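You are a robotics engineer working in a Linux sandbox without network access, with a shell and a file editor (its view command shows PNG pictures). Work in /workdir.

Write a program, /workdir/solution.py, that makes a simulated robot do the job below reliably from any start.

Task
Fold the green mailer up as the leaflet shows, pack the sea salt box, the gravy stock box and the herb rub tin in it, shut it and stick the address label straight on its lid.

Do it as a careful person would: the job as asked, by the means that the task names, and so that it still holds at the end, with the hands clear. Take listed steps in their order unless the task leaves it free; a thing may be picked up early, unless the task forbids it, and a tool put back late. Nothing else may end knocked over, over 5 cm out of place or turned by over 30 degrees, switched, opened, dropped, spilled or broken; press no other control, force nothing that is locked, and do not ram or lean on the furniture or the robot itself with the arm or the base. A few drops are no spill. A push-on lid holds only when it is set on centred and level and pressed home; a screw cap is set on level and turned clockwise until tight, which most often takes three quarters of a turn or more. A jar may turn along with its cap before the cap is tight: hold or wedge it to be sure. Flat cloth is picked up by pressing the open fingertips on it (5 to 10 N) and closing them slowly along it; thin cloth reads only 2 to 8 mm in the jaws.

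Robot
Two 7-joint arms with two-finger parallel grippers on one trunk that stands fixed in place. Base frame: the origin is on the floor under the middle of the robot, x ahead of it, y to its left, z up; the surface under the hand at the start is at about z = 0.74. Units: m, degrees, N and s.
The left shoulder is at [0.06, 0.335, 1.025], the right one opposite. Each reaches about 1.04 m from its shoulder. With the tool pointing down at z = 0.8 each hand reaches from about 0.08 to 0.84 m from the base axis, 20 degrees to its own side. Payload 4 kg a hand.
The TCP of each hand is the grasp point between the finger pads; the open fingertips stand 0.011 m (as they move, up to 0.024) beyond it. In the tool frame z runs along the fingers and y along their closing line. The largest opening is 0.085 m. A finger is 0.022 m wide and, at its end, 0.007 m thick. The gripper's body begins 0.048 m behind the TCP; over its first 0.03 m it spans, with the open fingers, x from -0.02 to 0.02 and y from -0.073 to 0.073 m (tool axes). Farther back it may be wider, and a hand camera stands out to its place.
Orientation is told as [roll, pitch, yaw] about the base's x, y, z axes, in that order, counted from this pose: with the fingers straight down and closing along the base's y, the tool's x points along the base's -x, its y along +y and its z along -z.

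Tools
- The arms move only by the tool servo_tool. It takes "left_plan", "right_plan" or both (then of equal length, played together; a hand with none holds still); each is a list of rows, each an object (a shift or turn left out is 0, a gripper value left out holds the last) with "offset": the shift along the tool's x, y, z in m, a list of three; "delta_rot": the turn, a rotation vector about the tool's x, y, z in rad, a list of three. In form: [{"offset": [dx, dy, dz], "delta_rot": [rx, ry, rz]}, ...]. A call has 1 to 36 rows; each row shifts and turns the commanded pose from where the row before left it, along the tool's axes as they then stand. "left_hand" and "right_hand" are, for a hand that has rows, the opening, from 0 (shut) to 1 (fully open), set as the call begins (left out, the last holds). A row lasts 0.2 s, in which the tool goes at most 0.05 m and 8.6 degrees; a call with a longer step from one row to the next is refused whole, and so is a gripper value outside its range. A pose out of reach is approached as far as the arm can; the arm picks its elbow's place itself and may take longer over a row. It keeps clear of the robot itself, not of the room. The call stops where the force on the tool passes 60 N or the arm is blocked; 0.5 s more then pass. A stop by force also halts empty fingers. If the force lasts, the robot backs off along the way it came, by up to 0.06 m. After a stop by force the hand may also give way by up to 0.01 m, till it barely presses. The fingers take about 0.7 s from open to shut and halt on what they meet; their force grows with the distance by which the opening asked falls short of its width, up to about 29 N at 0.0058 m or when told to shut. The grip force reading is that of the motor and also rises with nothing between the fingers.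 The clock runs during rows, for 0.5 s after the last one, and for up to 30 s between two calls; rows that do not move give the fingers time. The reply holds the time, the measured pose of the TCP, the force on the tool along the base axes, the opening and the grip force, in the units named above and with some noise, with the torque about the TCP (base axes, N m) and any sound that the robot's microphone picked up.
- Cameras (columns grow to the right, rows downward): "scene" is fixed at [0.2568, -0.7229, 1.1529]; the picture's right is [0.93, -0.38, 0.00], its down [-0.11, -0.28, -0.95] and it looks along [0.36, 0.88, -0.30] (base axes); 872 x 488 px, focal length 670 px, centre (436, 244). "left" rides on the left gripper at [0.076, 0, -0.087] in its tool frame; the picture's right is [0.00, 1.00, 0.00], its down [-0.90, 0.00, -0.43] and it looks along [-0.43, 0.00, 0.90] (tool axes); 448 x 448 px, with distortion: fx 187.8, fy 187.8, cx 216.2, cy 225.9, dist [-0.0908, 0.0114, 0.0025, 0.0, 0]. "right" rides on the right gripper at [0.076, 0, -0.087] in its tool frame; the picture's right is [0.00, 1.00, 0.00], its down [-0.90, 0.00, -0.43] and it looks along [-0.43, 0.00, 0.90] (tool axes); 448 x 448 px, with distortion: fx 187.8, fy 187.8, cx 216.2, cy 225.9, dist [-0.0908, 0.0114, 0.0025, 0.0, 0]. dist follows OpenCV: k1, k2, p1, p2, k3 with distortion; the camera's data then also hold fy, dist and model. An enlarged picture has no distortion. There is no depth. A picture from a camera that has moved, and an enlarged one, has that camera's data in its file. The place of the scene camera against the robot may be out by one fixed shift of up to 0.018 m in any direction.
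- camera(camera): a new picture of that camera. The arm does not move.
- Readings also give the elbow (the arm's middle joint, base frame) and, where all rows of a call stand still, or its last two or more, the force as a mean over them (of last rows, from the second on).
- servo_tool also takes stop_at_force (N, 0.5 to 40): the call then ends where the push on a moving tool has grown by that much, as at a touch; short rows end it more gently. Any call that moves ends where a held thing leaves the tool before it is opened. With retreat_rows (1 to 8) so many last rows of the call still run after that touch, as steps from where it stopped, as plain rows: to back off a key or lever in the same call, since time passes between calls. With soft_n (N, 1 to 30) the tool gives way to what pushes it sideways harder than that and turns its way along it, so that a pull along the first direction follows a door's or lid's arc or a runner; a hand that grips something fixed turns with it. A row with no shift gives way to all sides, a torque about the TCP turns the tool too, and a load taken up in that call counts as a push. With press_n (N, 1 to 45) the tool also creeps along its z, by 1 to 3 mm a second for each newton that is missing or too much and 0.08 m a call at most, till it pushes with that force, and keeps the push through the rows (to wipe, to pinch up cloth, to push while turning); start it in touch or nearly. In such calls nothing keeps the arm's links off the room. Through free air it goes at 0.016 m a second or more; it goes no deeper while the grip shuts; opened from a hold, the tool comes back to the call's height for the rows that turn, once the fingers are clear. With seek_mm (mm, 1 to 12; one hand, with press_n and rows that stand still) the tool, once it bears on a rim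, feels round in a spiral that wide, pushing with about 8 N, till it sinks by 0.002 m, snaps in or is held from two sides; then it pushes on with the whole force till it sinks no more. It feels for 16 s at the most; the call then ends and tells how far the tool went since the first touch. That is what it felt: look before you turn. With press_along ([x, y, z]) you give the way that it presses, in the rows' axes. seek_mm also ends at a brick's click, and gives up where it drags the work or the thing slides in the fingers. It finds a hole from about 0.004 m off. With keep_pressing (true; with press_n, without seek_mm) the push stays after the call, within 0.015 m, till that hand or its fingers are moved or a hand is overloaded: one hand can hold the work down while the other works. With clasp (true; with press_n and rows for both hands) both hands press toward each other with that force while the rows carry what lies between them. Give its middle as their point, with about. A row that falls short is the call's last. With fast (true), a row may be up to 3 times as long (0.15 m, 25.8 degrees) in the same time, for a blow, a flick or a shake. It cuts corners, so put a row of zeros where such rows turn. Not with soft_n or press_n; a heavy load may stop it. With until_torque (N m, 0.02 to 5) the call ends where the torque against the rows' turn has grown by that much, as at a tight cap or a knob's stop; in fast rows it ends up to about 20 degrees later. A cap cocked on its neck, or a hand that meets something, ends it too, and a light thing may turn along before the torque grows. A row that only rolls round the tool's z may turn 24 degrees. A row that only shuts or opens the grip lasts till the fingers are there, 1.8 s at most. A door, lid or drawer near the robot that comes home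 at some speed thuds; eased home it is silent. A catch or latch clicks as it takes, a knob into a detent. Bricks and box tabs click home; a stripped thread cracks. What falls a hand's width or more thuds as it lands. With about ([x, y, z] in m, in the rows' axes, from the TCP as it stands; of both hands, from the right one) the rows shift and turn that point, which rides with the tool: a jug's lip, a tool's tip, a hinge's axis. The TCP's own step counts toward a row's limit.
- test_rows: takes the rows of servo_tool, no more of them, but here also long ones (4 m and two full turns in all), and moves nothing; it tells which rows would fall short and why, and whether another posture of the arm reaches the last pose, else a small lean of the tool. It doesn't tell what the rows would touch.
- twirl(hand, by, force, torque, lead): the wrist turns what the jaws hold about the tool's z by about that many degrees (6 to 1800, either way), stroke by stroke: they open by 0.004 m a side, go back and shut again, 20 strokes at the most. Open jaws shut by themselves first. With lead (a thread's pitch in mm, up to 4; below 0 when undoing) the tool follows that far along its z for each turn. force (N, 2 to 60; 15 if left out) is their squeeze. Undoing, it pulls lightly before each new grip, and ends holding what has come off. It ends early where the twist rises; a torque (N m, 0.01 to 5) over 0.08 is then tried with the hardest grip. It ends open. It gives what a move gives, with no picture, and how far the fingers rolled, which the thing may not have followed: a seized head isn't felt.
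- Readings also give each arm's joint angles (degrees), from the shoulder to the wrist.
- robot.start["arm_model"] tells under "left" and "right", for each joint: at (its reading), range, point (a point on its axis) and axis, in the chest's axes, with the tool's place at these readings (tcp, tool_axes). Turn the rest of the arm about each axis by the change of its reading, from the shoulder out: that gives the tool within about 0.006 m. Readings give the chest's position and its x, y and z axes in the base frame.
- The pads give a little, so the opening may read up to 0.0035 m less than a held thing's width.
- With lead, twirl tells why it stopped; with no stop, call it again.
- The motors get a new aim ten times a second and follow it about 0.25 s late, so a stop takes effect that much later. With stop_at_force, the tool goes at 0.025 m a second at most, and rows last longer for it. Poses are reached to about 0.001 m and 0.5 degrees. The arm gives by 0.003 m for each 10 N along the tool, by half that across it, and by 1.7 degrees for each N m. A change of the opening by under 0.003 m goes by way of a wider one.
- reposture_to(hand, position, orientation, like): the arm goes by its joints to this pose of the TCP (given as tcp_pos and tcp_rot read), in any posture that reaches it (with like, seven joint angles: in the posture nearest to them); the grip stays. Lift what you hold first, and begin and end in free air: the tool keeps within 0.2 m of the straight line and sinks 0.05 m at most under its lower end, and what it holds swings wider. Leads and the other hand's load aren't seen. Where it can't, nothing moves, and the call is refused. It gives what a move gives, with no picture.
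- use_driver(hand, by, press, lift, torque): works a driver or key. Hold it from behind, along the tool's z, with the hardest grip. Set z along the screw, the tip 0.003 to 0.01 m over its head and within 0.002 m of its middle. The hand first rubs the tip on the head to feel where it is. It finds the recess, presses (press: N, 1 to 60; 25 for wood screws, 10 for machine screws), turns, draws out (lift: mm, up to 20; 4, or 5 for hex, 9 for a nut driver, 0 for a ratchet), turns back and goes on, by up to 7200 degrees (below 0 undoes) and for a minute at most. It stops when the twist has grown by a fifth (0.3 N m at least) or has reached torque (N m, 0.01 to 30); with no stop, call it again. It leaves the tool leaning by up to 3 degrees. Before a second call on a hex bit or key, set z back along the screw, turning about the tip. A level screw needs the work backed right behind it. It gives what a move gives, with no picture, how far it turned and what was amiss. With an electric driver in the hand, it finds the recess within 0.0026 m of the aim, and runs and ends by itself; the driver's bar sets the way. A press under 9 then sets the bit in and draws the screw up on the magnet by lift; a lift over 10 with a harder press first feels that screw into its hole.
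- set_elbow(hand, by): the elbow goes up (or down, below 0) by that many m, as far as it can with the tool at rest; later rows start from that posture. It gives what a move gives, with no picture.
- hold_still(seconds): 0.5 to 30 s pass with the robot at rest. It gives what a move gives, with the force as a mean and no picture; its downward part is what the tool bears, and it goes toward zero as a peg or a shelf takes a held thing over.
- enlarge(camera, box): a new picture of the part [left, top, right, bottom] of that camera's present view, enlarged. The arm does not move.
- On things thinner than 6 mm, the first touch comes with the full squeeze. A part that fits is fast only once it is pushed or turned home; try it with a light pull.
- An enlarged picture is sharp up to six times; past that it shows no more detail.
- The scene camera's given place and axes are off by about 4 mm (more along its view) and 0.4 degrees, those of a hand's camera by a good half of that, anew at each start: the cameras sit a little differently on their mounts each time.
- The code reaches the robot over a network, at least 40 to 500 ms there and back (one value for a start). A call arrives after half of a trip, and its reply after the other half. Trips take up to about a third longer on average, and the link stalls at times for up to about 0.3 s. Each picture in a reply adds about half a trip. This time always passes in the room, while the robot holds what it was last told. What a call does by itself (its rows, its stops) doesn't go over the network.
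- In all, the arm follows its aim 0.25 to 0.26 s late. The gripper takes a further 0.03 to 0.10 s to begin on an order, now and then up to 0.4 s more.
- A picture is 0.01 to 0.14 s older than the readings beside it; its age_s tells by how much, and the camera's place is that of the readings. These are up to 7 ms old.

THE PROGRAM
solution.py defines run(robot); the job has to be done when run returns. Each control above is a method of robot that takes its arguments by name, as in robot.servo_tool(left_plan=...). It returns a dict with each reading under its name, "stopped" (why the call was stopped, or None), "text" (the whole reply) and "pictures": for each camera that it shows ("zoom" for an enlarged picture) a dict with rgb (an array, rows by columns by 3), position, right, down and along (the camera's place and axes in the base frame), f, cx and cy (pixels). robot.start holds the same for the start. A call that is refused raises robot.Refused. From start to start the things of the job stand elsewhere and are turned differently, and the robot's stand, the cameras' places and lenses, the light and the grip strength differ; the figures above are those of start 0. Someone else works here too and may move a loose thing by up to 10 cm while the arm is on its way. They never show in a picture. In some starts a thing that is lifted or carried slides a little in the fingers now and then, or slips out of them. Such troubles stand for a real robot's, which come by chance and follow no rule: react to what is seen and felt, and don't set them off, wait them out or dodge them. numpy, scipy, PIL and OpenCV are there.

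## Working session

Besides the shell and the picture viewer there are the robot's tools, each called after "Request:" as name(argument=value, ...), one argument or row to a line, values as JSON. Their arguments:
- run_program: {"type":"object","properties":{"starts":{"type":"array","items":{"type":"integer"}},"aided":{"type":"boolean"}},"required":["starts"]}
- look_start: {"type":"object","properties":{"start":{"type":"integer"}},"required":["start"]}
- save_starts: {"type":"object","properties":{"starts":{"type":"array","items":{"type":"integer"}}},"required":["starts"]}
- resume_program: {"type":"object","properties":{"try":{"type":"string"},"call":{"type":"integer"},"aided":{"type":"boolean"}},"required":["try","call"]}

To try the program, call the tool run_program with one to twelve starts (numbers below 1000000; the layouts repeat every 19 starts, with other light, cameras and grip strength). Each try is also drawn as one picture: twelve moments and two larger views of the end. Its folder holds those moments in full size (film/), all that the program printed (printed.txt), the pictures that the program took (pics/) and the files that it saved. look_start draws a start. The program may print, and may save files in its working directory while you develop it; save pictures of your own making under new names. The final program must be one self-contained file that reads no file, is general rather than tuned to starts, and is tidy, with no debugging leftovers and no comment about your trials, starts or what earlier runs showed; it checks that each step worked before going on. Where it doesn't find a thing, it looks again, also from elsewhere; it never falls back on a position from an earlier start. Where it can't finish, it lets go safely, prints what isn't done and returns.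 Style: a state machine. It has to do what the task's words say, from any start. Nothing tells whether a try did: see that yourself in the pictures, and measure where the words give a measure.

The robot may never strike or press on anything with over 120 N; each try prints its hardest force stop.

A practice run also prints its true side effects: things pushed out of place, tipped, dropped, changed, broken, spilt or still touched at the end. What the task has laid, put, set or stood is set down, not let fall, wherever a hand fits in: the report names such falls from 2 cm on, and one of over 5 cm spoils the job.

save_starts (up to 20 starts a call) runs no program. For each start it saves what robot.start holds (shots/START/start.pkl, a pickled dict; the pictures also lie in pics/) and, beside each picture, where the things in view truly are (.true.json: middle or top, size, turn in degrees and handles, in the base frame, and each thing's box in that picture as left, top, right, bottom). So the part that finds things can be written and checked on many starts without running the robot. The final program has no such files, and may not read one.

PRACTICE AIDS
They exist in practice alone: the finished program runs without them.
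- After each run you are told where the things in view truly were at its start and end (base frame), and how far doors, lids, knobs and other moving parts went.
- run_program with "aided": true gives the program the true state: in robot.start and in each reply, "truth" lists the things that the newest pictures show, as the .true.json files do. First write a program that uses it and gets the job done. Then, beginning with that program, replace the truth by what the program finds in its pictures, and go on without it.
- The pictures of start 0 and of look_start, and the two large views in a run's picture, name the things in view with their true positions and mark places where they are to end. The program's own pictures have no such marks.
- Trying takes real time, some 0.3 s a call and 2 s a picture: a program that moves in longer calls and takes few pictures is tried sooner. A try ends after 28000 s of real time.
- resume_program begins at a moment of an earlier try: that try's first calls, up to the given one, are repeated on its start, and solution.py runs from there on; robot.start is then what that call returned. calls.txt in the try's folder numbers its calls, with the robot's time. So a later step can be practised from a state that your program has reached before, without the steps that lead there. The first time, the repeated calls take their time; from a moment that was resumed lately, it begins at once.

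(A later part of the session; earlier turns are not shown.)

Request:
run_program(
  starts=[200,201,204,211,213,219,221,223,233,62,55,65],
  aided=true,
)

```text
start 200: the program ran to its end; ended at 788 s after 468 calls; force stops 0; side effects: none; picture: runs/076_start200/film.png
truly, at the start (base frame, m): green mailer middle [0.435, 0.092, 0.741], turned -123.0 degrees; sea salt box middle [0.599, 0.389, 0.749], turned 16.0 degrees; green mailer inside top [0.439, 0.09, 0.743], turned -123.0 degrees; gravy stock box middle [0.679, 0.233, 0.748], turned -37.0 degrees; herb rub tin middle [0.44, 0.379, 0.749], turned 61.0 degrees; address label middle [0.499, -0.379, 0.815], turned -67.0 degrees; green mailer left inner wall middle [0.553, 0.271, 0.741], turned to 0.0 degrees (shut 90.0, open 0.0); green mailer left wall top middle [0.532, 0.238, 0.741], turned to 0.0 degrees (shut 90.0, open 0.0); green mailer left outer wall middle [0.51, 0.205, 0.741], turned to -0.0 degrees (shut 90.0, open 0.0); green mailer left front ear middle [0.424, 0.246, 0.741], turned to -0.0 degrees (shut 90.0, open 0.0); green mailer left back ear middle [0.581, 0.142, 0.741], turned to 0.0 degrees (shut 90.0, open 0.0); green mailer right outer wall middle [0.361, -0.02, 0.741], turned to -0.0 degrees (shut 90.0, open 0.0); green mailer right wall top middle [0.339, -0.053, 0.741], turned to 0.0 degrees (shut 90.0, open 0.0); green mailer front wall middle [0.356, 0.145, 0.741], turned to -0.0 degrees (shut 90.0, open 0.0); green mailer right inner wall middle [0.317, -0.086, 0.741], turned to 0.0 degrees (shut 90.0, open 0.0); green mailer right back ear middle [0.447, -0.061, 0.741], turned to 0.0 degrees (shut 90.0, open 0.0)
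truly, at the end (base frame, m): green mailer middle [0.384, 0.043, 0.741], turned -60.0 degrees; address label middle [0.4, 0.018, 0.814], turned -61.0 degrees; green mailer right wall top middle [0.433, -0.039, 0.815], turned to 82.4 degrees (shut 90.0, open 0.0); green mailer right lid wing middle [0.43, -0.031, 0.785], turned to 89.6 degrees (shut 90.0, open 0.0); green mailer right outer wall middle [0.434, -0.042, 0.778], turned to 89.7 degrees (shut 90.0, open 0.0); green mailer right inner wall middle [0.431, -0.036, 0.779], turned to 97.0 degrees (shut 90.0, open 0.0); green mailer left wall top middle [0.336, 0.125, 0.815], turned to 80.8 degrees (shut 90.0, open 0.0); green mailer lid middle [0.385, 0.043, 0.812], turned to 91.3 degrees (shut 90.0, open 0.0); green mailer back wall middle [0.435, 0.073, 0.778], turned to 91.0 degrees (shut 90.0, open 0.0); green mailer left inner wall middle [0.338, 0.122, 0.78], turned to 98.6 degrees (shut 90.0, open 0.0); green mailer left outer wall middle [0.334, 0.128, 0.778], turned to 89.7 degrees (shut 90.0, open 0.0); label feeder middle [0.533, -0.364, 0.777], turned -67.0 degrees; green mailer front wall middle [0.333, 0.013, 0.778], turned to 89.2 degrees (shut 90.0, open 0.0); green mailer tuck flap middle [0.336, 0.014, 0.777], turned to 88.4 degrees (shut 90.0, open 0.0)
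truly, parts that move: green mailer left inner wall turns from 90 (shut) to 0 (open) degrees: 0 at the start, 0 to 112 on the way, 98.6 at the end; green mailer left wall top turns from 90 (shut) to 0 (open) degrees: 0 at the start, -0.6 to 100 on the way, 80.8 at the end; green mailer left outer wall turns from 90 (shut) to 0 (open) degrees: -0 at the start, -0 to 90.3 on the way, 89.7 at the end; green mailer left front ear turns from 90 (shut) to 0 (open) degrees: -0 at the start, -48 to 167.6 on the way, 89.5 at the end; green mailer left back ear turns from 90 (shut) to 0 (open) degrees: 0 at the start, -62.4 to 162.9 on the way, 89.5 at the end; green mailer right outer wall turns from 90 (shut) to 0 (open) degrees: -0 at the start, -0 to 90.4 on the way, 89.7 at the end; green mailer right wall top turns from 90 (shut) to 0 (open) degrees: 0 at the start, 0 to 99.8 on the way, 82.4 at the end; green mailer front wall turns from 90 (shut) to 0 (open) degrees: -0 at the start, -0 to 154.9 on the way, 89.2 at the end
The mailer is folded, packed, shut and labelled.

start 201: the program ran to its end; ended at 823 s after 463 calls; force stops 0; side effects: none; picture: runs/076_start201/film.png
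truly, at the start (base frame, m): green mailer middle [0.465, -0.044, 0.741], turned -71.0 degrees; sea salt box middle [0.469, 0.341, 0.749], turned 151.0 degrees; green mailer inside top [0.469, -0.043, 0.743], turned -71.0 degrees; gravy stock box middle [0.677, 0.326, 0.748], turned 53.0 degrees; herb rub tin middle [0.627, 0.22, 0.749], turned -37.0 degrees; address label middle [0.649, -0.319, 0.815], turned -121.0 degrees; green mailer right outer wall middle [0.509, -0.172, 0.741], turned to -0.0 degrees (shut 90.0, open 0.0); green mailer right wall top middle [0.521, -0.21, 0.741], turned to 0.0 degrees (shut 90.0, open 0.0); green mailer right inner wall middle [0.534, -0.247, 0.741], turned to 0.0 degrees (shut 90.0, open 0.0); green mailer right back ear middle [0.593, -0.129, 0.741], turned to 0.0 degrees (shut 90.0, open 0.0); green mailer right front ear middle [0.415, -0.189, 0.741], turned to -0.0 degrees (shut 90.0, open 0.0); green mailer back wall middle [0.556, -0.013, 0.741], turned to -0.0 degrees (shut 90.0, open 0.0); green mailer front wall middle [0.375, -0.075, 0.741], turned to -0.0 degrees (shut 90.0, open 0.0); green mailer right lid wing middle [0.681, -0.091, 0.741], turned to 0.0 degrees (shut 90.0, open 0.0); green mailer left lid wing middle [0.608, 0.125, 0.741], turned to 0.0 degrees (shut 90.0, open 0.0); green mailer left back ear middle [0.515, 0.101, 0.741], turned to 0.0 degrees (shut 90.0, open 0.0)
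truly, at the end (base frame, m): green mailer middle [0.439, 0.049, 0.741], turned -88.0 degrees; address label middle [0.443, 0.019, 0.814], turned -87.0 degrees; green mailer right wall top middle [0.442, -0.046, 0.815], turned to 86.8 degrees (shut 90.0, open 0.0); green mailer left wall top middle [0.436, 0.144, 0.815], turned to 83.0 degrees (shut 90.0, open 0.0); green mailer right lid wing middle [0.443, -0.038, 0.785], turned to 89.2 degrees (shut 90.0, open 0.0); green mailer right outer wall middle [0.442, -0.049, 0.778], turned to 89.6 degrees (shut 90.0, open 0.0); green mailer right inner wall middle [0.442, -0.042, 0.779], turned to 92.6 degrees (shut 90.0, open 0.0); green mailer left lid wing middle [0.437, 0.137, 0.785], turned to 89.2 degrees (shut 90.0, open 0.0); green mailer left outer wall middle [0.435, 0.148, 0.778], turned to 89.7 degrees (shut 90.0, open 0.0); green mailer left inner wall middle [0.436, 0.141, 0.779], turned to 96.4 degrees (shut 90.0, open 0.0); green mailer lid middle [0.439, 0.049, 0.812], turned to 91.3 degrees (shut 90.0, open 0.0); green mailer back wall middle [0.497, 0.051, 0.778], turned to 91.0 degrees (shut 90.0, open 0.0); green mailer front wall middle [0.379, 0.047, 0.778], turned to 89.2 degrees (shut 90.0, open 0.0); label feeder middle [0.681, -0.338, 0.777], turned -121.0 degrees
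truly, parts that move: green mailer right outer wall turns from 90 (shut) to 0 (open) degrees: -0 at the start, -0 to 90.5 on the way, 89.6 at the end; green mailer right wall top turns from 90 (shut) to 0 (open) degrees: 0 at the start, 0 to 99.7 on the way, 86.8 at the end; green mailer right inner wall turns from 90 (shut) to 0 (open) degrees: 0 at the start, 0 to 114.8 on the way, 92.6 at the end; green mailer right back ear turns from 90 (shut) to 0 (open) degrees: 0 at the start, -76.4 to 165.5 on the way, 89.5 at the end; green mailer right front ear turns from 90 (shut) to 0 (open) degrees: -0 at the start, -44.3 to 167.6 on the way, 89.5 at the end; green mailer back wall turns from 90 (shut) to 0 (open) degrees: -0 at the start, -0 to 162.2 on the way, 91 at the end; green mailer front wall turns from 90 (shut) to 0 (open) degrees: -0 at the start, -0 to 153.8 on the way, 89.2 at the end; green mailer right lid wing turns from 90 (shut) to 0 (open) degrees: 0 at the start, 0 to 169.8 on the way, 89.2 at the end
The mailer is folded, packed, shut and labelled.

start 204: the program ran to its end; ended at 949 s after 518 calls; force stops 0; side effects: none; picture: runs/076_start204/film.png
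truly, at the start (base frame, m): green mailer middle [0.437, 0.085, 0.741], turned -84.0 degrees; sea salt box middle [0.411, 0.442, 0.749], turned 136.0 degrees; green mailer inside top [0.441, 0.085, 0.743], turned -84.0 degrees; gravy stock box middle [0.713, 0.315, 0.748], turned -171.0 degrees; herb rub tin middle [0.633, 0.386, 0.749], turned 92.0 degrees; address label middle [0.58, -0.266, 0.815], turned -85.0 degrees; green mailer right back ear middle [0.544, -0.026, 0.741], turned to 0.0 degrees (shut 90.0, open 0.0); green mailer right wall top middle [0.456, -0.089, 0.741], turned to 0.0 degrees (shut 90.0, open 0.0); green mailer right outer wall middle [0.452, -0.05, 0.741], turned to -0.0 degrees (shut 90.0, open 0.0); green mailer right inner wall middle [0.461, -0.128, 0.741], turned to 0.0 degrees (shut 90.0, open 0.0); green mailer right lid wing middle [0.638, -0.008, 0.741], turned to 0.0 degrees (shut 90.0, open 0.0); label feeder middle [0.617, -0.263, 0.777], turned -85.0 degrees; green mailer back wall middle [0.532, 0.095, 0.741], turned to -0.0 degrees (shut 90.0, open 0.0); green mailer right front ear middle [0.357, -0.046, 0.741], turned to -0.0 degrees (shut 90.0, open 0.0); green mailer lid middle [0.625, 0.105, 0.741], turned to -0.0 degrees (shut 90.0, open 0.0); green mailer front wall middle [0.342, 0.074, 0.741], turned to -0.0 degrees (shut 90.0, open 0.0)
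truly, at the end (base frame, m): green mailer middle [0.443, 0.102, 0.741], turned -88.0 degrees; address label middle [0.446, 0.074, 0.814], turned -89.0 degrees; green mailer left wall top middle [0.44, 0.198, 0.815], turned to 81.1 degrees (shut 90.0, open 0.0); green mailer left lid wing middle [0.442, 0.19, 0.785], turned to 89.5 degrees (shut 90.0, open 0.0); green mailer left back ear middle [0.472, 0.198, 0.776], turned to 89.5 degrees (shut 90.0, open 0.0); green mailer left outer wall middle [0.44, 0.201, 0.778], turned to 89.7 degrees (shut 90.0, open 0.0); green mailer left inner wall middle [0.441, 0.194, 0.78], turned to 98.3 degrees (shut 90.0, open 0.0); green mailer right wall top middle [0.446, 0.007, 0.815], turned to 82.3 degrees (shut 90.0, open 0.0); green mailer lid middle [0.443, 0.102, 0.812], turned to 91.3 degrees (shut 90.0, open 0.0); green mailer right lid wing middle [0.447, 0.015, 0.785], turned to 89.6 degrees (shut 90.0, open 0.0); green mailer back wall middle [0.501, 0.104, 0.778], turned to 91.0 degrees (shut 90.0, open 0.0); green mailer right outer wall middle [0.446, 0.004, 0.778], turned to 89.7 degrees (shut 90.0, open 0.0); green mailer right back ear middle [0.478, 0.008, 0.776], turned to 89.5 degrees (shut 90.0, open 0.0); label feeder middle [0.617, -0.263, 0.777], turned -85.0 degrees; green mailer right inner wall middle [0.446, 0.011, 0.779], turned to 97.1 degrees (shut 90.0, open 0.0); green mailer tuck flap middle [0.387, 0.101, 0.777], turned to 88.3 degrees (shut 90.0, open 0.0)
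truly, parts that move: green mailer right back ear turns from 90 (shut) to 0 (open) degrees: 0 at the start, -76.1 to 164.9 on the way, 89.5 at the end; green mailer right wall top turns from 90 (shut) to 0 (open) degrees: 0 at the start, -0.1 to 96.6 on the way, 82.3 at the end; green mailer right outer wall turns from 90 (shut) to 0 (open) degrees: -0 at the start, -0 to 90.5 on the way, 89.7 at the end; green mailer right inner wall turns from 90 (shut) to 0 (open) degrees: 0 at the start, 0 to 118.8 on the way, 97.1 at the end; green mailer right lid wing turns from 90 (shut) to 0 (open) degrees: 0 at the start, 0 to 171 on the way, 89.6 at the end; green mailer back wall turns from 90 (shut) to 0 (open) degrees: -0 at the start, -0 to 162.2 on the way, 91 at the end; green mailer right front ear turns from 90 (shut) to 0 (open) degrees: -0 at the start, -41.5 to 166.6 on the way, 89.5 at the end; green mailer lid turns from 90 (shut) to 0 (open) degrees: -0 at the start, -19.6 to 91.4 on the way, 91.3 at the end
Could not pack the gravy stock box: the gravy stock box slipped out of the hand.
Could not pack the gravy stock box: the gravy stock box slipped out of the hand.
The mailer is folded, packed, shut and labelled.

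start 211: the program ran to its end; ended at 724 s after 434 calls; force stops 0; side effects: none; picture: runs/076_start211/film.png
truly, at the start (base frame, m): green mailer middle [0.391, 0.046, 0.741], turned -69.0 degrees; sea salt box middle [0.394, 0.42, 0.749], turned 15.0 degrees; green mailer inside top [0.394, 0.047, 0.743], turned -69.0 degrees; gravy stock box middle [0.493, 0.38, 0.748], turned 147.0 degrees; herb rub tin middle [0.619, 0.333, 0.749], turned -29.0 degrees; address label middle [0.637, -0.264, 0.815], turned -84.0 degrees; green mailer right back ear middle [0.523, -0.033, 0.741], turned to 0.0 degrees (shut 90.0, open 0.0); green mailer right wall top middle [0.454, -0.117, 0.741], turned to 0.0 degrees (shut 90.0, open 0.0); green mailer right outer wall middle [0.44, -0.08, 0.741], turned to -0.0 degrees (shut 90.0, open 0.0); green mailer right inner wall middle [0.469, -0.153, 0.741], turned to 0.0 degrees (shut 90.0, open 0.0); green mailer right lid wing middle [0.609, 0.008, 0.741], turned to 0.0 degrees (shut 90.0, open 0.0); green mailer back wall middle [0.48, 0.081, 0.741], turned to -0.0 degrees (shut 90.0, open 0.0); label feeder middle [0.674, -0.26, 0.777], turned -84.0 degrees; green mailer right front ear middle [0.347, -0.101, 0.741], turned to -0.0 degrees (shut 90.0, open 0.0); green mailer left lid wing middle [0.526, 0.221, 0.741], turned to 0.0 degrees (shut 90.0, open 0.0); green mailer lid middle [0.567, 0.115, 0.741], turned to -0.0 degrees (shut 90.0, open 0.0)
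truly, at the end (base frame, m): green mailer middle [0.388, 0.048, 0.741], turned -88.0 degrees; address label middle [0.391, 0.018, 0.814], turned -88.0 degrees; green mailer right wall top middle [0.391, -0.047, 0.815], turned to 86.5 degrees (shut 90.0, open 0.0); green mailer left wall top middle [0.385, 0.143, 0.815], turned to 81.7 degrees (shut 90.0, open 0.0); green mailer right lid wing middle [0.392, -0.039, 0.785], turned to 89.2 degrees (shut 90.0, open 0.0); green mailer right outer wall middle [0.391, -0.051, 0.778], turned to 89.6 degrees (shut 90.0, open 0.0); green mailer right inner wall middle [0.391, -0.044, 0.779], turned to 93.0 degrees (shut 90.0, open 0.0); green mailer left lid wing middle [0.387, 0.135, 0.785], turned to 89.2 degrees (shut 90.0, open 0.0); green mailer left outer wall middle [0.385, 0.146, 0.778], turned to 89.7 degrees (shut 90.0, open 0.0); green mailer left inner wall middle [0.385, 0.139, 0.78], turned to 97.7 degrees (shut 90.0, open 0.0); green mailer lid middle [0.388, 0.048, 0.812], turned to 91.3 degrees (shut 90.0, open 0.0); green mailer back wall middle [0.446, 0.05, 0.778], turned to 91.0 degrees (shut 90.0, open 0.0); label feeder middle [0.674, -0.26, 0.777], turned -84.0 degrees; green mailer front wall middle [0.329, 0.046, 0.778], turned to 89.2 degrees (shut 90.0, open 0.0)
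truly, parts that move: green mailer right back ear turns from 90 (shut) to 0 (open) degrees: 0 at the start, -76.1 to 167.2 on the way, 89.5 at the end; green mailer right wall top turns from 90 (shut) to 0 (open) degrees: 0 at the start, 0 to 99.4 on the way, 86.5 at the end; green mailer right outer wall turns from 90 (shut) to 0 (open) degrees: -0 at the start, -0 to 90.5 on the way, 89.6 at the end; green mailer right inner wall turns from 90 (shut) to 0 (open) degrees: 0 at the start, 0 to 120.8 on the way, 93 at the end; green mailer right lid wing turns from 90 (shut) to 0 (open) degrees: 0 at the start, 0 to 172 on the way, 89.2 at the end; green mailer back wall turns from 90 (shut) to 0 (open) degrees: -0 at the start, -0 to 162.2 on the way, 91 at the end; green mailer right front ear turns from 90 (shut) to 0 (open) degrees: -0 at the start, -45.1 to 166.5 on the way, 89.5 at the end; green mailer left lid wing turns from 90 (shut) to 0 (open) degrees: 0 at the start, -9.7 to 172 on the way, 89.2 at the end
The mailer is folded, packed, shut and labelled.

start 213: the program ran to its end; ended at 1213 s after 565 calls; force stops 0; side effects: none; picture: runs/076_start213/film.png
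truly, at the start (base frame, m): green mailer middle [0.52, 0.013, 0.741], turned -88.0 degrees; sea salt box middle [0.458, 0.334, 0.749], turned -66.0 degrees; green mailer inside top [0.524, 0.013, 0.743], turned -88.0 degrees; gravy stock box middle [0.584, 0.317, 0.748], turned -162.0 degrees; herb rub tin middle [0.677, 0.42, 0.749], turned -176.0 degrees; address label middle [0.627, -0.317, 0.815], turned -104.0 degrees; green mailer right front ear middle [0.431, -0.112, 0.741], turned to -0.0 degrees (shut 90.0, open 0.0); green mailer front wall middle [0.425, 0.009, 0.741], turned to -0.0 degrees (shut 90.0, open 0.0); green mailer right outer wall middle [0.526, -0.122, 0.741], turned to -0.0 degrees (shut 90.0, open 0.0); green mailer right wall top middle [0.527, -0.162, 0.741], turned to 0.0 degrees (shut 90.0, open 0.0); green mailer left inner wall middle [0.511, 0.227, 0.741], turned to 0.0 degrees (shut 90.0, open 0.0); green mailer right inner wall middle [0.529, -0.201, 0.741], turned to 0.0 degrees (shut 90.0, open 0.0); green mailer right back ear middle [0.619, -0.104, 0.741], turned to 0.0 degrees (shut 90.0, open 0.0); green mailer left wall top middle [0.513, 0.188, 0.741], turned to 0.0 degrees (shut 90.0, open 0.0); green mailer back wall middle [0.616, 0.017, 0.741], turned to -0.0 degrees (shut 90.0, open 0.0); green mailer left front ear middle [0.421, 0.13, 0.741], turned to -0.0 degrees (shut 90.0, open 0.0)
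truly, at the end (base frame, m): green mailer middle [0.515, 0.053, 0.741], turned -97.0 degrees; sea salt box middle [0.515, 0.079, 0.752], turned -1.0 degrees; green mailer inside top [0.519, 0.052, 0.743], turned -97.0 degrees; gravy stock box middle [0.513, 0.046, 0.769], turned -10.0 degrees; herb rub tin middle [0.526, 0.029, 0.752], turned -91.0 degrees; address label middle [0.627, -0.317, 0.815], turned -104.0 degrees; green mailer right lid wing middle [0.539, -0.035, 0.87], turned to 94.8 degrees (shut 90.0, open 0.0); green mailer left lid wing middle [0.56, 0.134, 0.87], turned to 91.4 degrees (shut 90.0, open 0.0); green mailer left wall top middle [0.526, 0.147, 0.815], turned to 80.7 degrees (shut 90.0, open 0.0); green mailer right wall top middle [0.503, -0.042, 0.814], turned to 92.2 degrees (shut 90.0, open 0.0); green mailer left front ear middle [0.494, 0.151, 0.777], turned to 89.5 degrees (shut 90.0, open 0.0); green mailer left outer wall middle [0.527, 0.151, 0.778], turned to 89.7 degrees (shut 90.0, open 0.0); green mailer right outer wall middle [0.502, -0.045, 0.778], turned to 89.6 degrees (shut 90.0, open 0.0); green mailer left inner wall middle [0.526, 0.144, 0.78], turned to 98.6 degrees (shut 90.0, open 0.0); green mailer right inner wall middle [0.503, -0.038, 0.778], turned to 87.2 degrees (shut 90.0, open 0.0); green mailer right back ear middle [0.538, -0.046, 0.779], turned to 89.5 degrees (shut 90.0, open 0.0)
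truly, parts that move: green mailer right front ear turns from 90 (shut) to 0 (open) degrees: -0 at the start, -40.4 to 165.9 on the way, 89.5 at the end; green mailer front wall turns from 90 (shut) to 0 (open) degrees: -0 at the start, -0 to 152.7 on the way, 89.3 at the end; green mailer right outer wall turns from 90 (shut) to 0 (open) degrees: -0 at the start, -0 to 90.3 on the way, 89.6 at the end; green mailer right wall top turns from 90 (shut) to 0 (open) degrees: 0 at the start, 0 to 100 on the way, 92.2 at the end; green mailer left inner wall turns from 90 (shut) to 0 (open) degrees: 0 at the start, 0 to 100.5 on the way, 98.6 at the end; green mailer right inner wall turns from 90 (shut) to 0 (open) degrees: 0 at the start, 0 to 109 on the way, 87.2 at the end; green mailer right back ear turns from 90 (shut) to 0 (open) degrees: 0 at the start, -75.7 to 168.9 on the way, 89.5 at the end; green mailer left wall top turns from 90 (shut) to 0 (open) degrees: 0 at the start, -0.5 to 100.1 on the way, 80.7 at the end
Could not fold the lid's flaps: the mailer is not to be seen as it should be.
Could not fold the lid's flaps: the mailer is not to be seen as it should be.
Could not fold the lid's flaps: the mailer is not to be seen as it should be.
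Could not fold the lid's flaps: the mailer is not to be seen as it should be.
Could not fold the lid's flaps: the mailer is not to be seen as it should be.
Not done: fold the lid's flaps; shut the lid; bring the mailer within reach of the label; peel the label; lay the label on the lid; press the label down.

start 219: the program ran to its end; ended at 872 s after 461 calls; force stops 0; side effects: none; picture: runs/076_start219/film.png
truly, at the start (base frame, m): green mailer middle [0.435, 0.092, 0.741], turned -123.0 degrees; sea salt box middle [0.599, 0.389, 0.749], turned 16.0 degrees; green mailer inside top [0.439, 0.09, 0.743], turned -123.0 degrees; gravy stock box middle [0.679, 0.233, 0.748], turned -37.0 degrees; herb rub tin middle [0.44, 0.379, 0.749], turned 61.0 degrees; address label middle [0.499, -0.379, 0.815], turned -67.0 degrees; green mailer right outer wall middle [0.361, -0.02, 0.741], turned to -0.0 degrees (shut 90.0, open 0.0); green mailer right wall top middle [0.339, -0.053, 0.741], turned to 0.0 degrees (shut 90.0, open 0.0); green mailer right back ear middle [0.447, -0.061, 0.741], turned to 0.0 degrees (shut 90.0, open 0.0); green mailer right inner wall middle [0.317, -0.086, 0.741], turned to 0.0 degrees (shut 90.0, open 0.0); green mailer right front ear middle [0.29, 0.043, 0.741], turned to -0.0 degrees (shut 90.0, open 0.0); green mailer back wall middle [0.515, 0.04, 0.741], turned to -0.0 degrees (shut 90.0, open 0.0); green mailer right lid wing middle [0.53, -0.107, 0.741], turned to 0.0 degrees (shut 90.0, open 0.0); green mailer front wall middle [0.356, 0.145, 0.741], turned to -0.0 degrees (shut 90.0, open 0.0); green mailer left front ear middle [0.424, 0.246, 0.741], turned to -0.0 degrees (shut 90.0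, open 0.0); green mailer lid middle [0.593, -0.012, 0.741], turned to -0.0 degrees (shut 90.0, open 0.0)
truly, at the end (base frame, m): green mailer middle [0.391, 0.04, 0.741], turned -61.0 degrees; address label middle [0.407, 0.014, 0.814], turned -60.0 degrees; green mailer right wall top middle [0.437, -0.043, 0.815], turned to 86.7 degrees (shut 90.0, open 0.0); green mailer right lid wing middle [0.435, -0.035, 0.785], turned to 89.9 degrees (shut 90.0, open 0.0); green mailer right outer wall middle [0.439, -0.046, 0.778], turned to 89.6 degrees (shut 90.0, open 0.0); green mailer right inner wall middle [0.435, -0.04, 0.779], turned to 92.7 degrees (shut 90.0, open 0.0); green mailer left wall top middle [0.344, 0.123, 0.815], turned to 82.2 degrees (shut 90.0, open 0.0); green mailer lid middle [0.392, 0.041, 0.812], turned to 92.2 degrees (shut 90.0, open 0.0); green mailer back wall middle [0.442, 0.069, 0.778], turned to 90.1 degrees (shut 90.0, open 0.0); label feeder middle [0.533, -0.364, 0.777], turned -67.0 degrees; green mailer left outer wall middle [0.343, 0.126, 0.778], turned to 89.7 degrees (shut 90.0, open 0.0); green mailer left inner wall middle [0.346, 0.12, 0.779], turned to 97.2 degrees (shut 90.0, open 0.0); green mailer front wall middle [0.339, 0.011, 0.778], turned to 89.6 degrees (shut 90.0, open 0.0); green mailer tuck flap middle [0.342, 0.013, 0.777], turned to 87.4 degrees (shut 90.0, open 0.0)
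truly, parts that move: green mailer right outer wall turns from 90 (shut) to 0 (open) degrees: -0 at the start, -0 to 90.3 on the way, 89.6 at the end; green mailer right wall top turns from 90 (shut) to 0 (open) degrees: 0 at the start, 0 to 99.6 on the way, 86.7 at the end; green mailer right back ear turns from 90 (shut) to 0 (open) degrees: 0 at the start, -76.3 to 168.6 on the way, 89.5 at the end; green mailer right inner wall turns from 90 (shut) to 0 (open) degrees: 0 at the start, 0 to 99.1 on the way, 92.7 at the end; green mailer right front ear turns from 90 (shut) to 0 (open) degrees: -0 at the start, -48.9 to 165.7 on the way, 89.5 at the end; green mailer back wall turns from 90 (shut) to 0 (open) degrees: -0 at the start, -0 to 162.2 on the way, 90.1 at the end; green mailer right lid wing turns from 90 (shut) to 0 (open) degrees: 0 at the start, 0 to 172 on the way, 89.9 at the end; green mailer front wall turns from 90 (shut) to 0 (open) degrees: -0 at the start, -0 to 155 on the way, 89.6 at the end
The mailer is folded, packed, shut and labelled.

start 221: the program ran to its end; ended at 786 s after 455 calls; force stops 0; side effects: none; picture: runs/076_start221/film.png
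truly, at the start (base frame, m): green mailer middle [0.532, 0.039, 0.741], turned -48.0 degrees; sea salt box middle [0.534, 0.357, 0.749], turned 157.0 degrees; green mailer inside top [0.535, 0.041, 0.743], turned -48.0 degrees; gravy stock box middle [0.669, 0.413, 0.748], turned 62.0 degrees; herb rub tin middle [0.407, 0.476, 0.749], turned -27.0 degrees; address label middle [0.571, -0.269, 0.815], turned -95.0 degrees; green mailer right front ear middle [0.545, -0.114, 0.741], turned to -0.0 degrees (shut 90.0, open 0.0); green mailer right outer wall middle [0.623, -0.061, 0.741], turned to -0.0 degrees (shut 90.0, open 0.0); green mailer front wall middle [0.462, -0.025, 0.741], turned to 0.0 degrees (shut 90.0, open 0.0); green mailer right wall top middle [0.65, -0.09, 0.741], turned to 0.0 degrees (shut 90.0, open 0.0); green mailer right inner wall middle [0.677, -0.119, 0.741], turned to 0.0 degrees (shut 90.0, open 0.0); label feeder middle [0.608, -0.272, 0.777], turned -95.0 degrees; green mailer right back ear middle [0.684, 0.013, 0.741], turned to 0.0 degrees (shut 90.0, open 0.0); green mailer back wall middle [0.603, 0.103, 0.741], turned to -0.0 degrees (shut 90.0, open 0.0); green mailer left inner wall middle [0.388, 0.197, 0.741], turned to 0.0 degrees (shut 90.0, open 0.0); green mailer left back ear middle [0.52, 0.192, 0.741], turned to 0.0 degrees (shut 90.0, open 0.0)
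truly, at the end (base frame, m): green mailer middle [0.442, 0.102, 0.741], turned -89.0 degrees; address label middle [0.445, 0.073, 0.814], turned -89.0 degrees; green mailer left wall top middle [0.44, 0.197, 0.815], turned to 81.9 degrees (shut 90.0, open 0.0); green mailer left lid wing middle [0.442, 0.189, 0.785], turned to 89.2 degrees (shut 90.0, open 0.0); green mailer left outer wall middle [0.44, 0.201, 0.778], turned to 89.7 degrees (shut 90.0, open 0.0); green mailer right wall top middle [0.444, 0.007, 0.815], turned to 82.2 degrees (shut 90.0, open 0.0); green mailer left inner wall middle [0.44, 0.193, 0.779], turned to 97.4 degrees (shut 90.0, open 0.0); green mailer lid middle [0.442, 0.102, 0.812], turned to 91.3 degrees (shut 90.0, open 0.0); green mailer right lid wing middle [0.446, 0.015, 0.785], turned to 89.2 degrees (shut 90.0, open 0.0); green mailer right outer wall middle [0.444, 0.004, 0.778], turned to 89.7 degrees (shut 90.0, open 0.0); green mailer back wall middle [0.5, 0.103, 0.778], turned to 91.0 degrees (shut 90.0, open 0.0); green mailer right inner wall middle [0.444, 0.011, 0.779], turned to 97.2 degrees (shut 90.0, open 0.0); label feeder middle [0.608, -0.272, 0.777], turned -95.0 degrees; green mailer front wall middle [0.383, 0.101, 0.778], turned to 89.2 degrees (shut 90.0, open 0.0)
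truly, parts that move: green mailer right front ear turns from 90 (shut) to 0 (open) degrees: -0 at the start, -39.2 to 166.8 on the way, 89.5 at the end; green mailer right outer wall turns from 90 (shut) to 0 (open) degrees: -0 at the start, -0 to 90.5 on the way, 89.7 at the end; green mailer front wall turns from 90 (shut) to 0 (open) degrees: 0 at the start, 0 to 152.3 on the way, 89.2 at the end; green mailer right wall top turns from 90 (shut) to 0 (open) degrees: 0 at the start, 0 to 99.3 on the way, 82.2 at the end; green mailer right inner wall turns from 90 (shut) to 0 (open) degrees: 0 at the start, 0 to 114.2 on the way, 97.2 at the end; green mailer right back ear turns from 90 (shut) to 0 (open) degrees: 0 at the start, -76.1 to 165.4 on the way, 89.5 at the end; green mailer back wall turns from 90 (shut) to 0 (open) degrees: -0 at the start, -0 to 162.2 on the way, 91 at the end; green mailer left inner wall turns from 90 (shut) to 0 (open) degrees: 0 at the start, 0 to 112.2 on the way, 97.4 at the end
The mailer is folded, packed, shut and labelled.

start 223: the program ran to its end; ended at 979 s after 493 calls; force stops 0; side effects: none; picture: runs/076_start223/film.png
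truly, at the start (base frame, m): green mailer middle [0.437, 0.085, 0.741], turned -84.0 degrees; sea salt box middle [0.411, 0.441, 0.749], turned 136.0 degrees; green mailer inside top [0.441, 0.085, 0.743], turned -84.0 degrees; gravy stock box middle [0.713, 0.315, 0.748], turned -171.0 degrees; herb rub tin middle [0.633, 0.386, 0.749], turned 92.0 degrees; address label middle [0.58, -0.266, 0.815], turned -85.0 degrees; green mailer left inner wall middle [0.414, 0.297, 0.741], turned to 0.0 degrees (shut 90.0, open 0.0); green mailer right front ear middle [0.357, -0.046, 0.741], turned to -0.0 degrees (shut 90.0, open 0.0); green mailer right outer wall middle [0.452, -0.05, 0.741], turned to -0.0 degrees (shut 90.0, open 0.0); green mailer left wall top middle [0.418, 0.258, 0.741], turned to 0.0 degrees (shut 90.0, open 0.0); green mailer right wall top middle [0.456, -0.089, 0.741], turned to 0.0 degrees (shut 90.0, open 0.0); green mailer front wall middle [0.343, 0.074, 0.741], turned to -0.0 degrees (shut 90.0, open 0.0); green mailer right inner wall middle [0.461, -0.128, 0.741], turned to 0.0 degrees (shut 90.0, open 0.0); green mailer left outer wall middle [0.422, 0.219, 0.741], turned to -0.0 degrees (shut 90.0, open 0.0); green mailer left back ear middle [0.517, 0.216, 0.741], turned to 0.0 degrees (shut 90.0, open 0.0); green mailer right back ear middle [0.544, -0.026, 0.741], turned to 0.0 degrees (shut 90.0, open 0.0)
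truly, at the end (base frame, m): green mailer middle [0.449, 0.103, 0.741], turned -87.0 degrees; herb rub tin middle [0.475, 0.087, 0.752], turned -172.0 degrees; address label middle [0.454, 0.072, 0.814], turned -87.0 degrees; green mailer left wall top middle [0.445, 0.198, 0.815], turned to 80.5 degrees (shut 90.0, open 0.0); green mailer left lid wing middle [0.448, 0.191, 0.785], turned to 89.2 degrees (shut 90.0, open 0.0); green mailer left outer wall middle [0.445, 0.202, 0.778], turned to 89.7 degrees (shut 90.0, open 0.0); green mailer left inner wall middle [0.445, 0.194, 0.78], turned to 98.9 degrees (shut 90.0, open 0.0); green mailer right wall top middle [0.454, 0.008, 0.814], turned to 92.1 degrees (shut 90.0, open 0.0); green mailer lid middle [0.451, 0.103, 0.812], turned to 92.1 degrees (shut 90.0, open 0.0); green mailer right outer wall middle [0.454, 0.005, 0.778], turned to 89.6 degrees (shut 90.0, open 0.0); green mailer right lid wing middle [0.456, 0.017, 0.785], turned to 90.5 degrees (shut 90.0, open 0.0); green mailer back wall middle [0.508, 0.106, 0.778], turned to 90.2 degrees (shut 90.0, open 0.0); green mailer right back ear middle [0.486, 0.01, 0.777], turned to 89.5 degrees (shut 90.0, open 0.0); label feeder middle [0.617, -0.263, 0.777], turned -85.0 degrees; green mailer right inner wall middle [0.454, 0.012, 0.778], turned to 87.3 degrees (shut 90.0, open 0.0); green mailer tuck flap middle [0.394, 0.1, 0.777], turned to 87.5 degrees (shut 90.0, open 0.0)
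truly, parts that move: green mailer left inner wall turns from 90 (shut) to 0 (open) degrees: 0 at the start, 0 to 110.1 on the way, 98.9 at the end; green mailer right front ear turns from 90 (shut) to 0 (open) degrees: -0 at the start, -38.5 to 166.9 on the way, 89.5 at the end; green mailer right outer wall turns from 90 (shut) to 0 (open) degrees: -0 at the start, -0 to 90.5 on the way, 89.6 at the end; green mailer left wall top turns from 90 (shut) to 0 (open) degrees: 0 at the start, -0.5 to 100.1 on the way, 80.5 at the end; green mailer right wall top turns from 90 (shut) to 0 (open) degrees: 0 at the start, 0 to 99.9 on the way, 92.1 at the end; green mailer front wall turns from 90 (shut) to 0 (open) degrees: -0 at the start, -0 to 152 on the way, 89.8 at the end; green mailer right inner wall turns from 90 (shut) to 0 (open) degrees: 0 at the start, 0 to 119.8 on the way, 87.3 at the end; green mailer left outer wall turns from 90 (shut) to 0 (open) degrees: -0 at the start, -0.1 to 90.4 on the way, 89.7 at the end
Could not pack the gravy stock box: the gravy stock box slipped out of the hand.
The mailer is folded, packed, shut and labelled.

start 233: the program ran to its end; ended at 803 s after 488 calls; force stops 0; side effects: none; picture: runs/076_start233/film.png
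truly, at the start (base frame, m): green mailer middle [0.585, 0.111, 0.741], turned 117.0 degrees; sea salt box middle [0.405, 0.52, 0.749], turned 82.0 degrees; green mailer inside top [0.581, 0.11, 0.743], turned 117.0 degrees; gravy stock box middle [0.425, 0.409, 0.748], turned 94.0 degrees; herb rub tin middle [0.538, 0.444, 0.749], turned 37.0 degrees; address label middle [0.494, -0.283, 0.815], turned -63.0 degrees; green mailer lid middle [0.416, 0.025, 0.741], turned to -0.0 degrees (shut 90.0, open 0.0); green mailer tuck flap middle [0.336, -0.016, 0.741], turned to -0.0 degrees (shut 90.0, open 0.0); green mailer right lid wing middle [0.364, 0.127, 0.741], turned to 0.0 degrees (shut 90.0, open 0.0); green mailer back wall middle [0.5, 0.068, 0.741], turned to -0.0 degrees (shut 90.0, open 0.0); green mailer left lid wing middle [0.468, -0.077, 0.741], turned to 0.0 degrees (shut 90.0, open 0.0); green mailer right back ear middle [0.446, 0.177, 0.741], turned to 0.0 degrees (shut 90.0, open 0.0); green mailer left back ear middle [0.556, -0.04, 0.741], turned to 0.0 degrees (shut 90.0, open 0.0); purple basil sprig middle [0.658, 0.841, 0.789], turned -90.0 degrees; onion ring middle [0.556, 0.833, 0.752], turned 10.0 degrees; green mailer right inner wall middle [0.487, 0.302, 0.741], turned to 0.0 degrees (shut 90.0, open 0.0)
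truly, at the end (base frame, m): green mailer middle [0.432, 0.122, 0.741], turned -75.0 degrees; address label middle [0.44, 0.094, 0.814], turned -75.0 degrees; green mailer left wall top middle [0.407, 0.214, 0.815], turned to 82.3 degrees (shut 90.0, open 0.0); green mailer left lid wing middle [0.411, 0.207, 0.785], turned to 89.2 degrees (shut 90.0, open 0.0); green mailer lid middle [0.432, 0.122, 0.812], turned to 91.3 degrees (shut 90.0, open 0.0); green mailer left inner wall middle [0.408, 0.21, 0.779], turned to 97.1 degrees (shut 90.0, open 0.0); green mailer left outer wall middle [0.406, 0.217, 0.778], turned to 89.7 degrees (shut 90.0, open 0.0); label feeder middle [0.527, -0.266, 0.777], turned -63.0 degrees; green mailer right wall top middle [0.456, 0.03, 0.815], turned to 82.9 degrees (shut 90.0, open 0.0); green mailer back wall middle [0.488, 0.137, 0.778], turned to 91.0 degrees (shut 90.0, open 0.0); green mailer right outer wall middle [0.457, 0.027, 0.778], turned to 89.7 degrees (shut 90.0, open 0.0); green mailer right lid wing middle [0.456, 0.038, 0.785], turned to 89.2 degrees (shut 90.0, open 0.0); green mailer right inner wall middle [0.455, 0.034, 0.779], turned to 96.5 degrees (shut 90.0, open 0.0); green mailer front wall middle [0.374, 0.107, 0.778], turned to 89.2 degrees (shut 90.0, open 0.0)
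truly, parts that move: green mailer lid turns from 90 (shut) to 0 (open) degrees: -0 at the start, -18.7 to 91.3 on the way, 91.3 at the end; green mailer tuck flap turns from 90 (shut) to 0 (open) degrees: -0 at the start, -0 to 118.2 on the way, 89 at the end; green mailer right lid wing turns from 90 (shut) to 0 (open) degrees: 0 at the start, 0 to 171.8 on the way, 89.2 at the end; green mailer back wall turns from 90 (shut) to 0 (open) degrees: -0 at the start, -0 to 161.9 on the way, 91 at the end; green mailer left lid wing turns from 90 (shut) to 0 (open) degrees: 0 at the start, -8.3 to 171.7 on the way, 89.2 at the end; green mailer right back ear turns from 90 (shut) to 0 (open) degrees: 0 at the start, -74.5 to 168.6 on the way, 89.9 at the end; green mailer left back ear turns from 90 (shut) to 0 (open) degrees: 0 at the start, -74.5 to 166.5 on the way, 89.5 at the end; green mailer right inner wall turns from 90 (shut) to 0 (open) degrees: 0 at the start, 0 to 122 on the way, 96.5 at the end
The mailer is folded, packed, shut and labelled.

start 62: the program ran to its end; ended at 1061 s after 651 calls; force stops 1, the hardest at 64 N; side effects: none; picture: runs/076_start62/film.png
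truly, at the start (base frame, m): green mailer middle [0.585, 0.111, 0.741], turned 117.0 degrees; sea salt box middle [0.405, 0.52, 0.749], turned 82.0 degrees; green mailer inside top [0.581, 0.11, 0.743], turned 117.0 degrees; gravy stock box middle [0.425, 0.409, 0.748], turned 94.0 degrees; herb rub tin middle [0.538, 0.444, 0.749], turned 37.0 degrees; address label middle [0.494, -0.283, 0.815], turned -63.0 degrees; green mailer lid middle [0.416, 0.025, 0.741], turned to -0.0 degrees (shut 90.0, open 0.0); green mailer tuck flap middle [0.336, -0.016, 0.741], turned to -0.0 degrees (shut 90.0, open 0.0); green mailer right lid wing middle [0.364, 0.127, 0.741], turned to 0.0 degrees (shut 90.0, open 0.0); green mailer back wall middle [0.5, 0.068, 0.741], turned to -0.0 degrees (shut 90.0, open 0.0); green mailer left lid wing middle [0.468, -0.077, 0.741], turned to 0.0 degrees (shut 90.0, open 0.0); green mailer right back ear middle [0.446, 0.177, 0.741], turned to 0.0 degrees (shut 90.0, open 0.0); green mailer left back ear middle [0.556, -0.04, 0.741], turned to 0.0 degrees (shut 90.0, open 0.0); green mailer right outer wall middle [0.523, 0.232, 0.741], turned to -0.0 degrees (shut 90.0, open 0.0); green mailer right wall top middle [0.505, 0.267, 0.741], turned to 0.0 degrees (shut 90.0, open 0.0); green mailer right inner wall middle [0.487, 0.302, 0.741], turned to 0.0 degrees (shut 90.0, open 0.0)
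truly, at the end (base frame, m): green mailer middle [0.439, 0.118, 0.741], turned -76.0 degrees; gravy stock box middle [0.446, 0.119, 0.751], turned 20.0 degrees; address label middle [0.45, 0.089, 0.814], turned -77.0 degrees; green mailer left wall top middle [0.415, 0.21, 0.815], turned to 80.8 degrees (shut 90.0, open 0.0); green mailer left back ear middle [0.446, 0.218, 0.776], turned to 89.5 degrees (shut 90.0, open 0.0); green mailer left lid wing middle [0.419, 0.203, 0.785], turned to 89.2 degrees (shut 90.0, open 0.0); green mailer lid middle [0.44, 0.118, 0.812], turned to 91.6 degrees (shut 90.0, open 0.0); green mailer left inner wall middle [0.416, 0.206, 0.78], turned to 98.6 degrees (shut 90.0, open 0.0); green mailer left outer wall middle [0.414, 0.213, 0.778], turned to 89.7 degrees (shut 90.0, open 0.0); green mailer right wall top middle [0.463, 0.026, 0.815], turned to 85.9 degrees (shut 90.0, open 0.0); label feeder middle [0.527, -0.266, 0.777], turned -63.0 degrees; green mailer back wall middle [0.496, 0.132, 0.778], turned to 90.7 degrees (shut 90.0, open 0.0); green mailer right outer wall middle [0.463, 0.022, 0.778], turned to 89.6 degrees (shut 90.0, open 0.0); green mailer right lid wing middle [0.463, 0.034, 0.785], turned to 89.2 degrees (shut 90.0, open 0.0); green mailer right inner wall middle [0.462, 0.029, 0.779], turned to 93.5 degrees (shut 90.0, open 0.0); green mailer tuck flap middle [0.384, 0.104, 0.777], turned to 88.0 degrees (shut 90.0, open 0.0)
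truly, parts that move: green mailer lid turns from 90 (shut) to 0 (open) degrees: -0 at the start, -19.9 to 91.6 on the way, 91.6 at the end; green mailer tuck flap turns from 90 (shut) to 0 (open) degrees: -0 at the start, -0 to 117.5 on the way, 88 at the end; green mailer right lid wing turns from 90 (shut) to 0 (open) degrees: 0 at the start, 0 to 172 on the way, 89.2 at the end; green mailer back wall turns from 90 (shut) to 0 (open) degrees: -0 at the start, -0 to 162.5 on the way, 90.7 at the end; green mailer left lid wing turns from 90 (shut) to 0 (open) degrees: 0 at the start, -11.2 to 172 on the way, 89.2 at the end; green mailer right back ear turns from 90 (shut) to 0 (open) degrees: 0 at the start, -76.9 to 169 on the way, 89.5 at the end; green mailer left back ear turns from 90 (shut) to 0 (open) degrees: 0 at the start, -76.9 to 160.5 on the way, 89.5 at the end; green mailer right outer wall turns from 90 (shut) to 0 (open) degrees: -0 at the start, -0 to 90.3 on the way, 89.6 at the end
Could not stand the back wall up: the right hand could not reach its aim.
Could not pack the gravy stock box: the gravy stock box slipped out of the hand.
Could not pack the gravy stock box: a finger came down on the gravy stock box.
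Could not pack the gravy stock box: a finger came down on the gravy stock box.
Could not pack the gravy stock box: the arm was stopped: stopped in row 8 (left hand): the force on the tool passed its limit at 64 N (the readings are from after the stop); the commanded pose is now the measured one.
The mailer is folded, packed, shut and labelled.

start 55: the program ran to its end; ended at 832 s after 476 calls; force stops 0; side effects: none; picture: runs/076_start55/film.png
truly, at the start (base frame, m): green mailer middle [0.431, -0.027, 0.741], turned -106.0 degrees; sea salt box middle [0.462, 0.327, 0.749], turned 31.0 degrees; green mailer inside top [0.435, -0.028, 0.743], turned -106.0 degrees; gravy stock box middle [0.622, 0.177, 0.748], turned 160.0 degrees; herb rub tin middle [0.685, 0.289, 0.749], turned -159.0 degrees; address label middle [0.591, -0.462, 0.815], turned -80.0 degrees; green mailer left inner wall middle [0.49, 0.179, 0.741], turned to 0.0 degrees (shut 90.0, open 0.0); green mailer left wall top middle [0.479, 0.141, 0.741], turned to 0.0 degrees (shut 90.0, open 0.0); green mailer left outer wall middle [0.468, 0.103, 0.741], turned to -0.0 degrees (shut 90.0, open 0.0); green mailer left back ear middle [0.555, 0.064, 0.741], turned to 0.0 degrees (shut 90.0, open 0.0); green mailer left front ear middle [0.374, 0.116, 0.741], turned to -0.0 degrees (shut 90.0, open 0.0); green mailer left lid wing middle [0.645, 0.031, 0.741], turned to 0.0 degrees (shut 90.0, open 0.0); green mailer right outer wall middle [0.394, -0.157, 0.741], turned to -0.0 degrees (shut 90.0, open 0.0); green mailer right wall top middle [0.383, -0.195, 0.741], turned to 0.0 degrees (shut 90.0, open 0.0); green mailer right back ear middle [0.489, -0.17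, 0.741], turned to 0.0 degrees (shut 90.0, open 0.0); green mailer back wall middle [0.523, -0.053, 0.741], turned to -0.0 degrees (shut 90.0, open 0.0)
truly, at the end (base frame, m): green mailer middle [0.443, 0.024, 0.741], turned -60.0 degrees; address label middle [0.458, -0.002, 0.814], turned -62.0 degrees; green mailer right wall top middle [0.491, -0.058, 0.815], turned to 86.9 degrees (shut 90.0, open 0.0); green mailer right lid wing middle [0.489, -0.049, 0.785], turned to 90.1 degrees (shut 90.0, open 0.0); green mailer right front ear middle [0.462, -0.075, 0.777], turned to 89.5 degrees (shut 90.0, open 0.0); green mailer right outer wall middle [0.492, -0.061, 0.778], turned to 89.6 degrees (shut 90.0, open 0.0); green mailer right inner wall middle [0.489, -0.055, 0.779], turned to 92.6 degrees (shut 90.0, open 0.0); green mailer lid middle [0.445, 0.025, 0.812], turned to 92.8 degrees (shut 90.0, open 0.0); green mailer left wall top middle [0.395, 0.107, 0.815], turned to 83.9 degrees (shut 90.0, open 0.0); green mailer front wall middle [0.391, -0.006, 0.778], turned to 89.0 degrees (shut 90.0, open 0.0); green mailer tuck flap middle [0.395, -0.004, 0.777], turned to 86.7 degrees (shut 90.0, open 0.0); green mailer left lid wing middle [0.402, 0.102, 0.785], turned to 89.3 degrees (shut 90.0, open 0.0); green mailer left outer wall middle [0.393, 0.109, 0.778], turned to 89.6 degrees (shut 90.0, open 0.0); green mailer left inner wall middle [0.397, 0.103, 0.779], turned to 95.5 degrees (shut 90.0, open 0.0); green mailer back wall middle [0.494, 0.054, 0.778], turned to 89.5 degrees (shut 90.0, open 0.0); label feeder middle [0.627, -0.456, 0.777], turned -80.0 degrees
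truly, parts that move: green mailer left inner wall turns from 90 (shut) to 0 (open) degrees: 0 at the start, 0 to 103.1 on the way, 95.5 at the end; green mailer left wall top turns from 90 (shut) to 0 (open) degrees: 0 at the start, -0.5 to 100 on the way, 83.9 at the end; green mailer left outer wall turns from 90 (shut) to 0 (open) degrees: -0 at the start, -0 to 90.3 on the way, 89.6 at the end; green mailer left back ear turns from 90 (shut) to 0 (open) degrees: 0 at the start, -76.6 to 168.4 on the way, 89.5 at the end; green mailer left front ear turns from 90 (shut) to 0 (open) degrees: -0 at the start, -42.2 to 165 on the way, 89.5 at the end; green mailer left lid wing turns from 90 (shut) to 0 (open) degrees: 0 at the start, -9.5 to 172 on the way, 89.3 at the end; green mailer right outer wall turns from 90 (shut) to 0 (open) degrees: -0 at the start, -0 to 90.3 on the way, 89.6 at the end; green mailer right wall top turns from 90 (shut) to 0 (open) degrees: 0 at the start, 0 to 99.6 on the way, 86.9 at the end
The mailer is folded, packed, shut and labelled.

start 65: the program ran to its end; ended at 823 s after 475 calls; force stops 0; side effects: none; picture: runs/076_start65/film.png
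truly, at the start (base frame, m): green mailer middle [0.543, 0.122, 0.741], turned -84.0 degrees; sea salt box middle [0.47, 0.452, 0.749], turned -162.0 degrees; green mailer inside top [0.547, 0.122, 0.743], turned -84.0 degrees; gravy stock box middle [0.641, 0.392, 0.748], turned 119.0 degrees; herb rub tin middle [0.747, 0.399, 0.749], turned 120.0 degrees; address label middle [0.745, -0.177, 0.815], turned -54.0 degrees; green mailer left inner wall middle [0.522, 0.335, 0.741], turned to 0.0 degrees (shut 90.0, open 0.0); green mailer right front ear middle [0.461, -0.008, 0.741], turned to -0.0 degrees (shut 90.0, open 0.0); green mailer front wall middle [0.448, 0.113, 0.741], turned to 0.0 degrees (shut 90.0, open 0.0); green mailer left wall top middle [0.526, 0.296, 0.741], turned to 0.0 degrees (shut 90.0, open 0.0); green mailer right outer wall middle [0.556, -0.012, 0.741], turned to -0.0 degrees (shut 90.0, open 0.0); green mailer right wall top middle [0.56, -0.052, 0.741], turned to 0.0 degrees (shut 90.0, open 0.0); green mailer left outer wall middle [0.53, 0.256, 0.741], turned to -0.0 degrees (shut 90.0, open 0.0); green mailer right inner wall middle [0.563, -0.091, 0.741], turned to 0.0 degrees (shut 90.0, open 0.0); green mailer left front ear middle [0.437, 0.234, 0.741], turned to -0.0 degrees (shut 90.0, open 0.0); green mailer left back ear middle [0.625, 0.252, 0.741], turned to 0.0 degrees (shut 90.0, open 0.0)
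truly, at the end (base frame, m): green mailer middle [0.493, 0.136, 0.741], turned -60.0 degrees; address label middle [0.509, 0.11, 0.814], turned -62.0 degrees; green mailer left wall top middle [0.445, 0.218, 0.815], turned to 83.5 degrees (shut 90.0, open 0.0); green mailer lid middle [0.493, 0.136, 0.812], turned to 91.3 degrees (shut 90.0, open 0.0); green mailer left inner wall middle [0.447, 0.215, 0.779], turned to 95.9 degrees (shut 90.0, open 0.0); green mailer left outer wall middle [0.444, 0.221, 0.778], turned to 89.7 degrees (shut 90.0, open 0.0); green mailer back wall middle [0.543, 0.165, 0.778], turned to 91.0 degrees (shut 90.0, open 0.0); green mailer right wall top middle [0.54, 0.053, 0.815], turned to 85.0 degrees (shut 90.0, open 0.0); green mailer tuck flap middle [0.444, 0.108, 0.777], turned to 88.3 degrees (shut 90.0, open 0.0); green mailer front wall middle [0.441, 0.106, 0.778], turned to 89.0 degrees (shut 90.0, open 0.0); green mailer right front ear middle [0.511, 0.037, 0.777], turned to 89.5 degrees (shut 90.0, open 0.0); green mailer right lid wing middle [0.538, 0.061, 0.785], turned to 89.2 degrees (shut 90.0, open 0.0); green mailer right outer wall middle [0.542, 0.05, 0.778], turned to 89.6 degrees (shut 90.0, open 0.0); green mailer right inner wall middle [0.538, 0.057, 0.779], turned to 94.5 degrees (shut 90.0, open 0.0); label feeder middle [0.775, -0.155, 0.777], turned -54.0 degrees
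truly, parts that move: green mailer left inner wall turns from 90 (shut) to 0 (open) degrees: 0 at the start, 0 to 115.8 on the way, 95.9 at the end; green mailer right front ear turns from 90 (shut) to 0 (open) degrees: -0 at the start, -35.2 to 164 on the way, 89.5 at the end; green mailer front wall turns from 90 (shut) to 0 (open) degrees: 0 at the start, -0.1 to 151.1 on the way, 89 at the end; green mailer left wall top turns from 90 (shut) to 0 (open) degrees: 0 at the start, -0.5 to 99.9 on the way, 83.5 at the end; green mailer right outer wall turns from 90 (shut) to 0 (open) degrees: -0 at the start, -0 to 90.4 on the way, 89.6 at the end; green mailer right wall top turns from 90 (shut) to 0 (open) degrees: 0 at the start, 0 to 99.6 on the way, 85 at the end; green mailer left outer wall turns from 90 (shut) to 0 (open) degrees: -0 at the start, -0.1 to 90.4 on the way, 89.7 at the end; green mailer right inner wall turns from 90 (shut) to 0 (open) degrees: 0 at the start, 0 to 113.3 on the way, 94.5 at the end
The mailer is folded, packed, shut and labelled.
```

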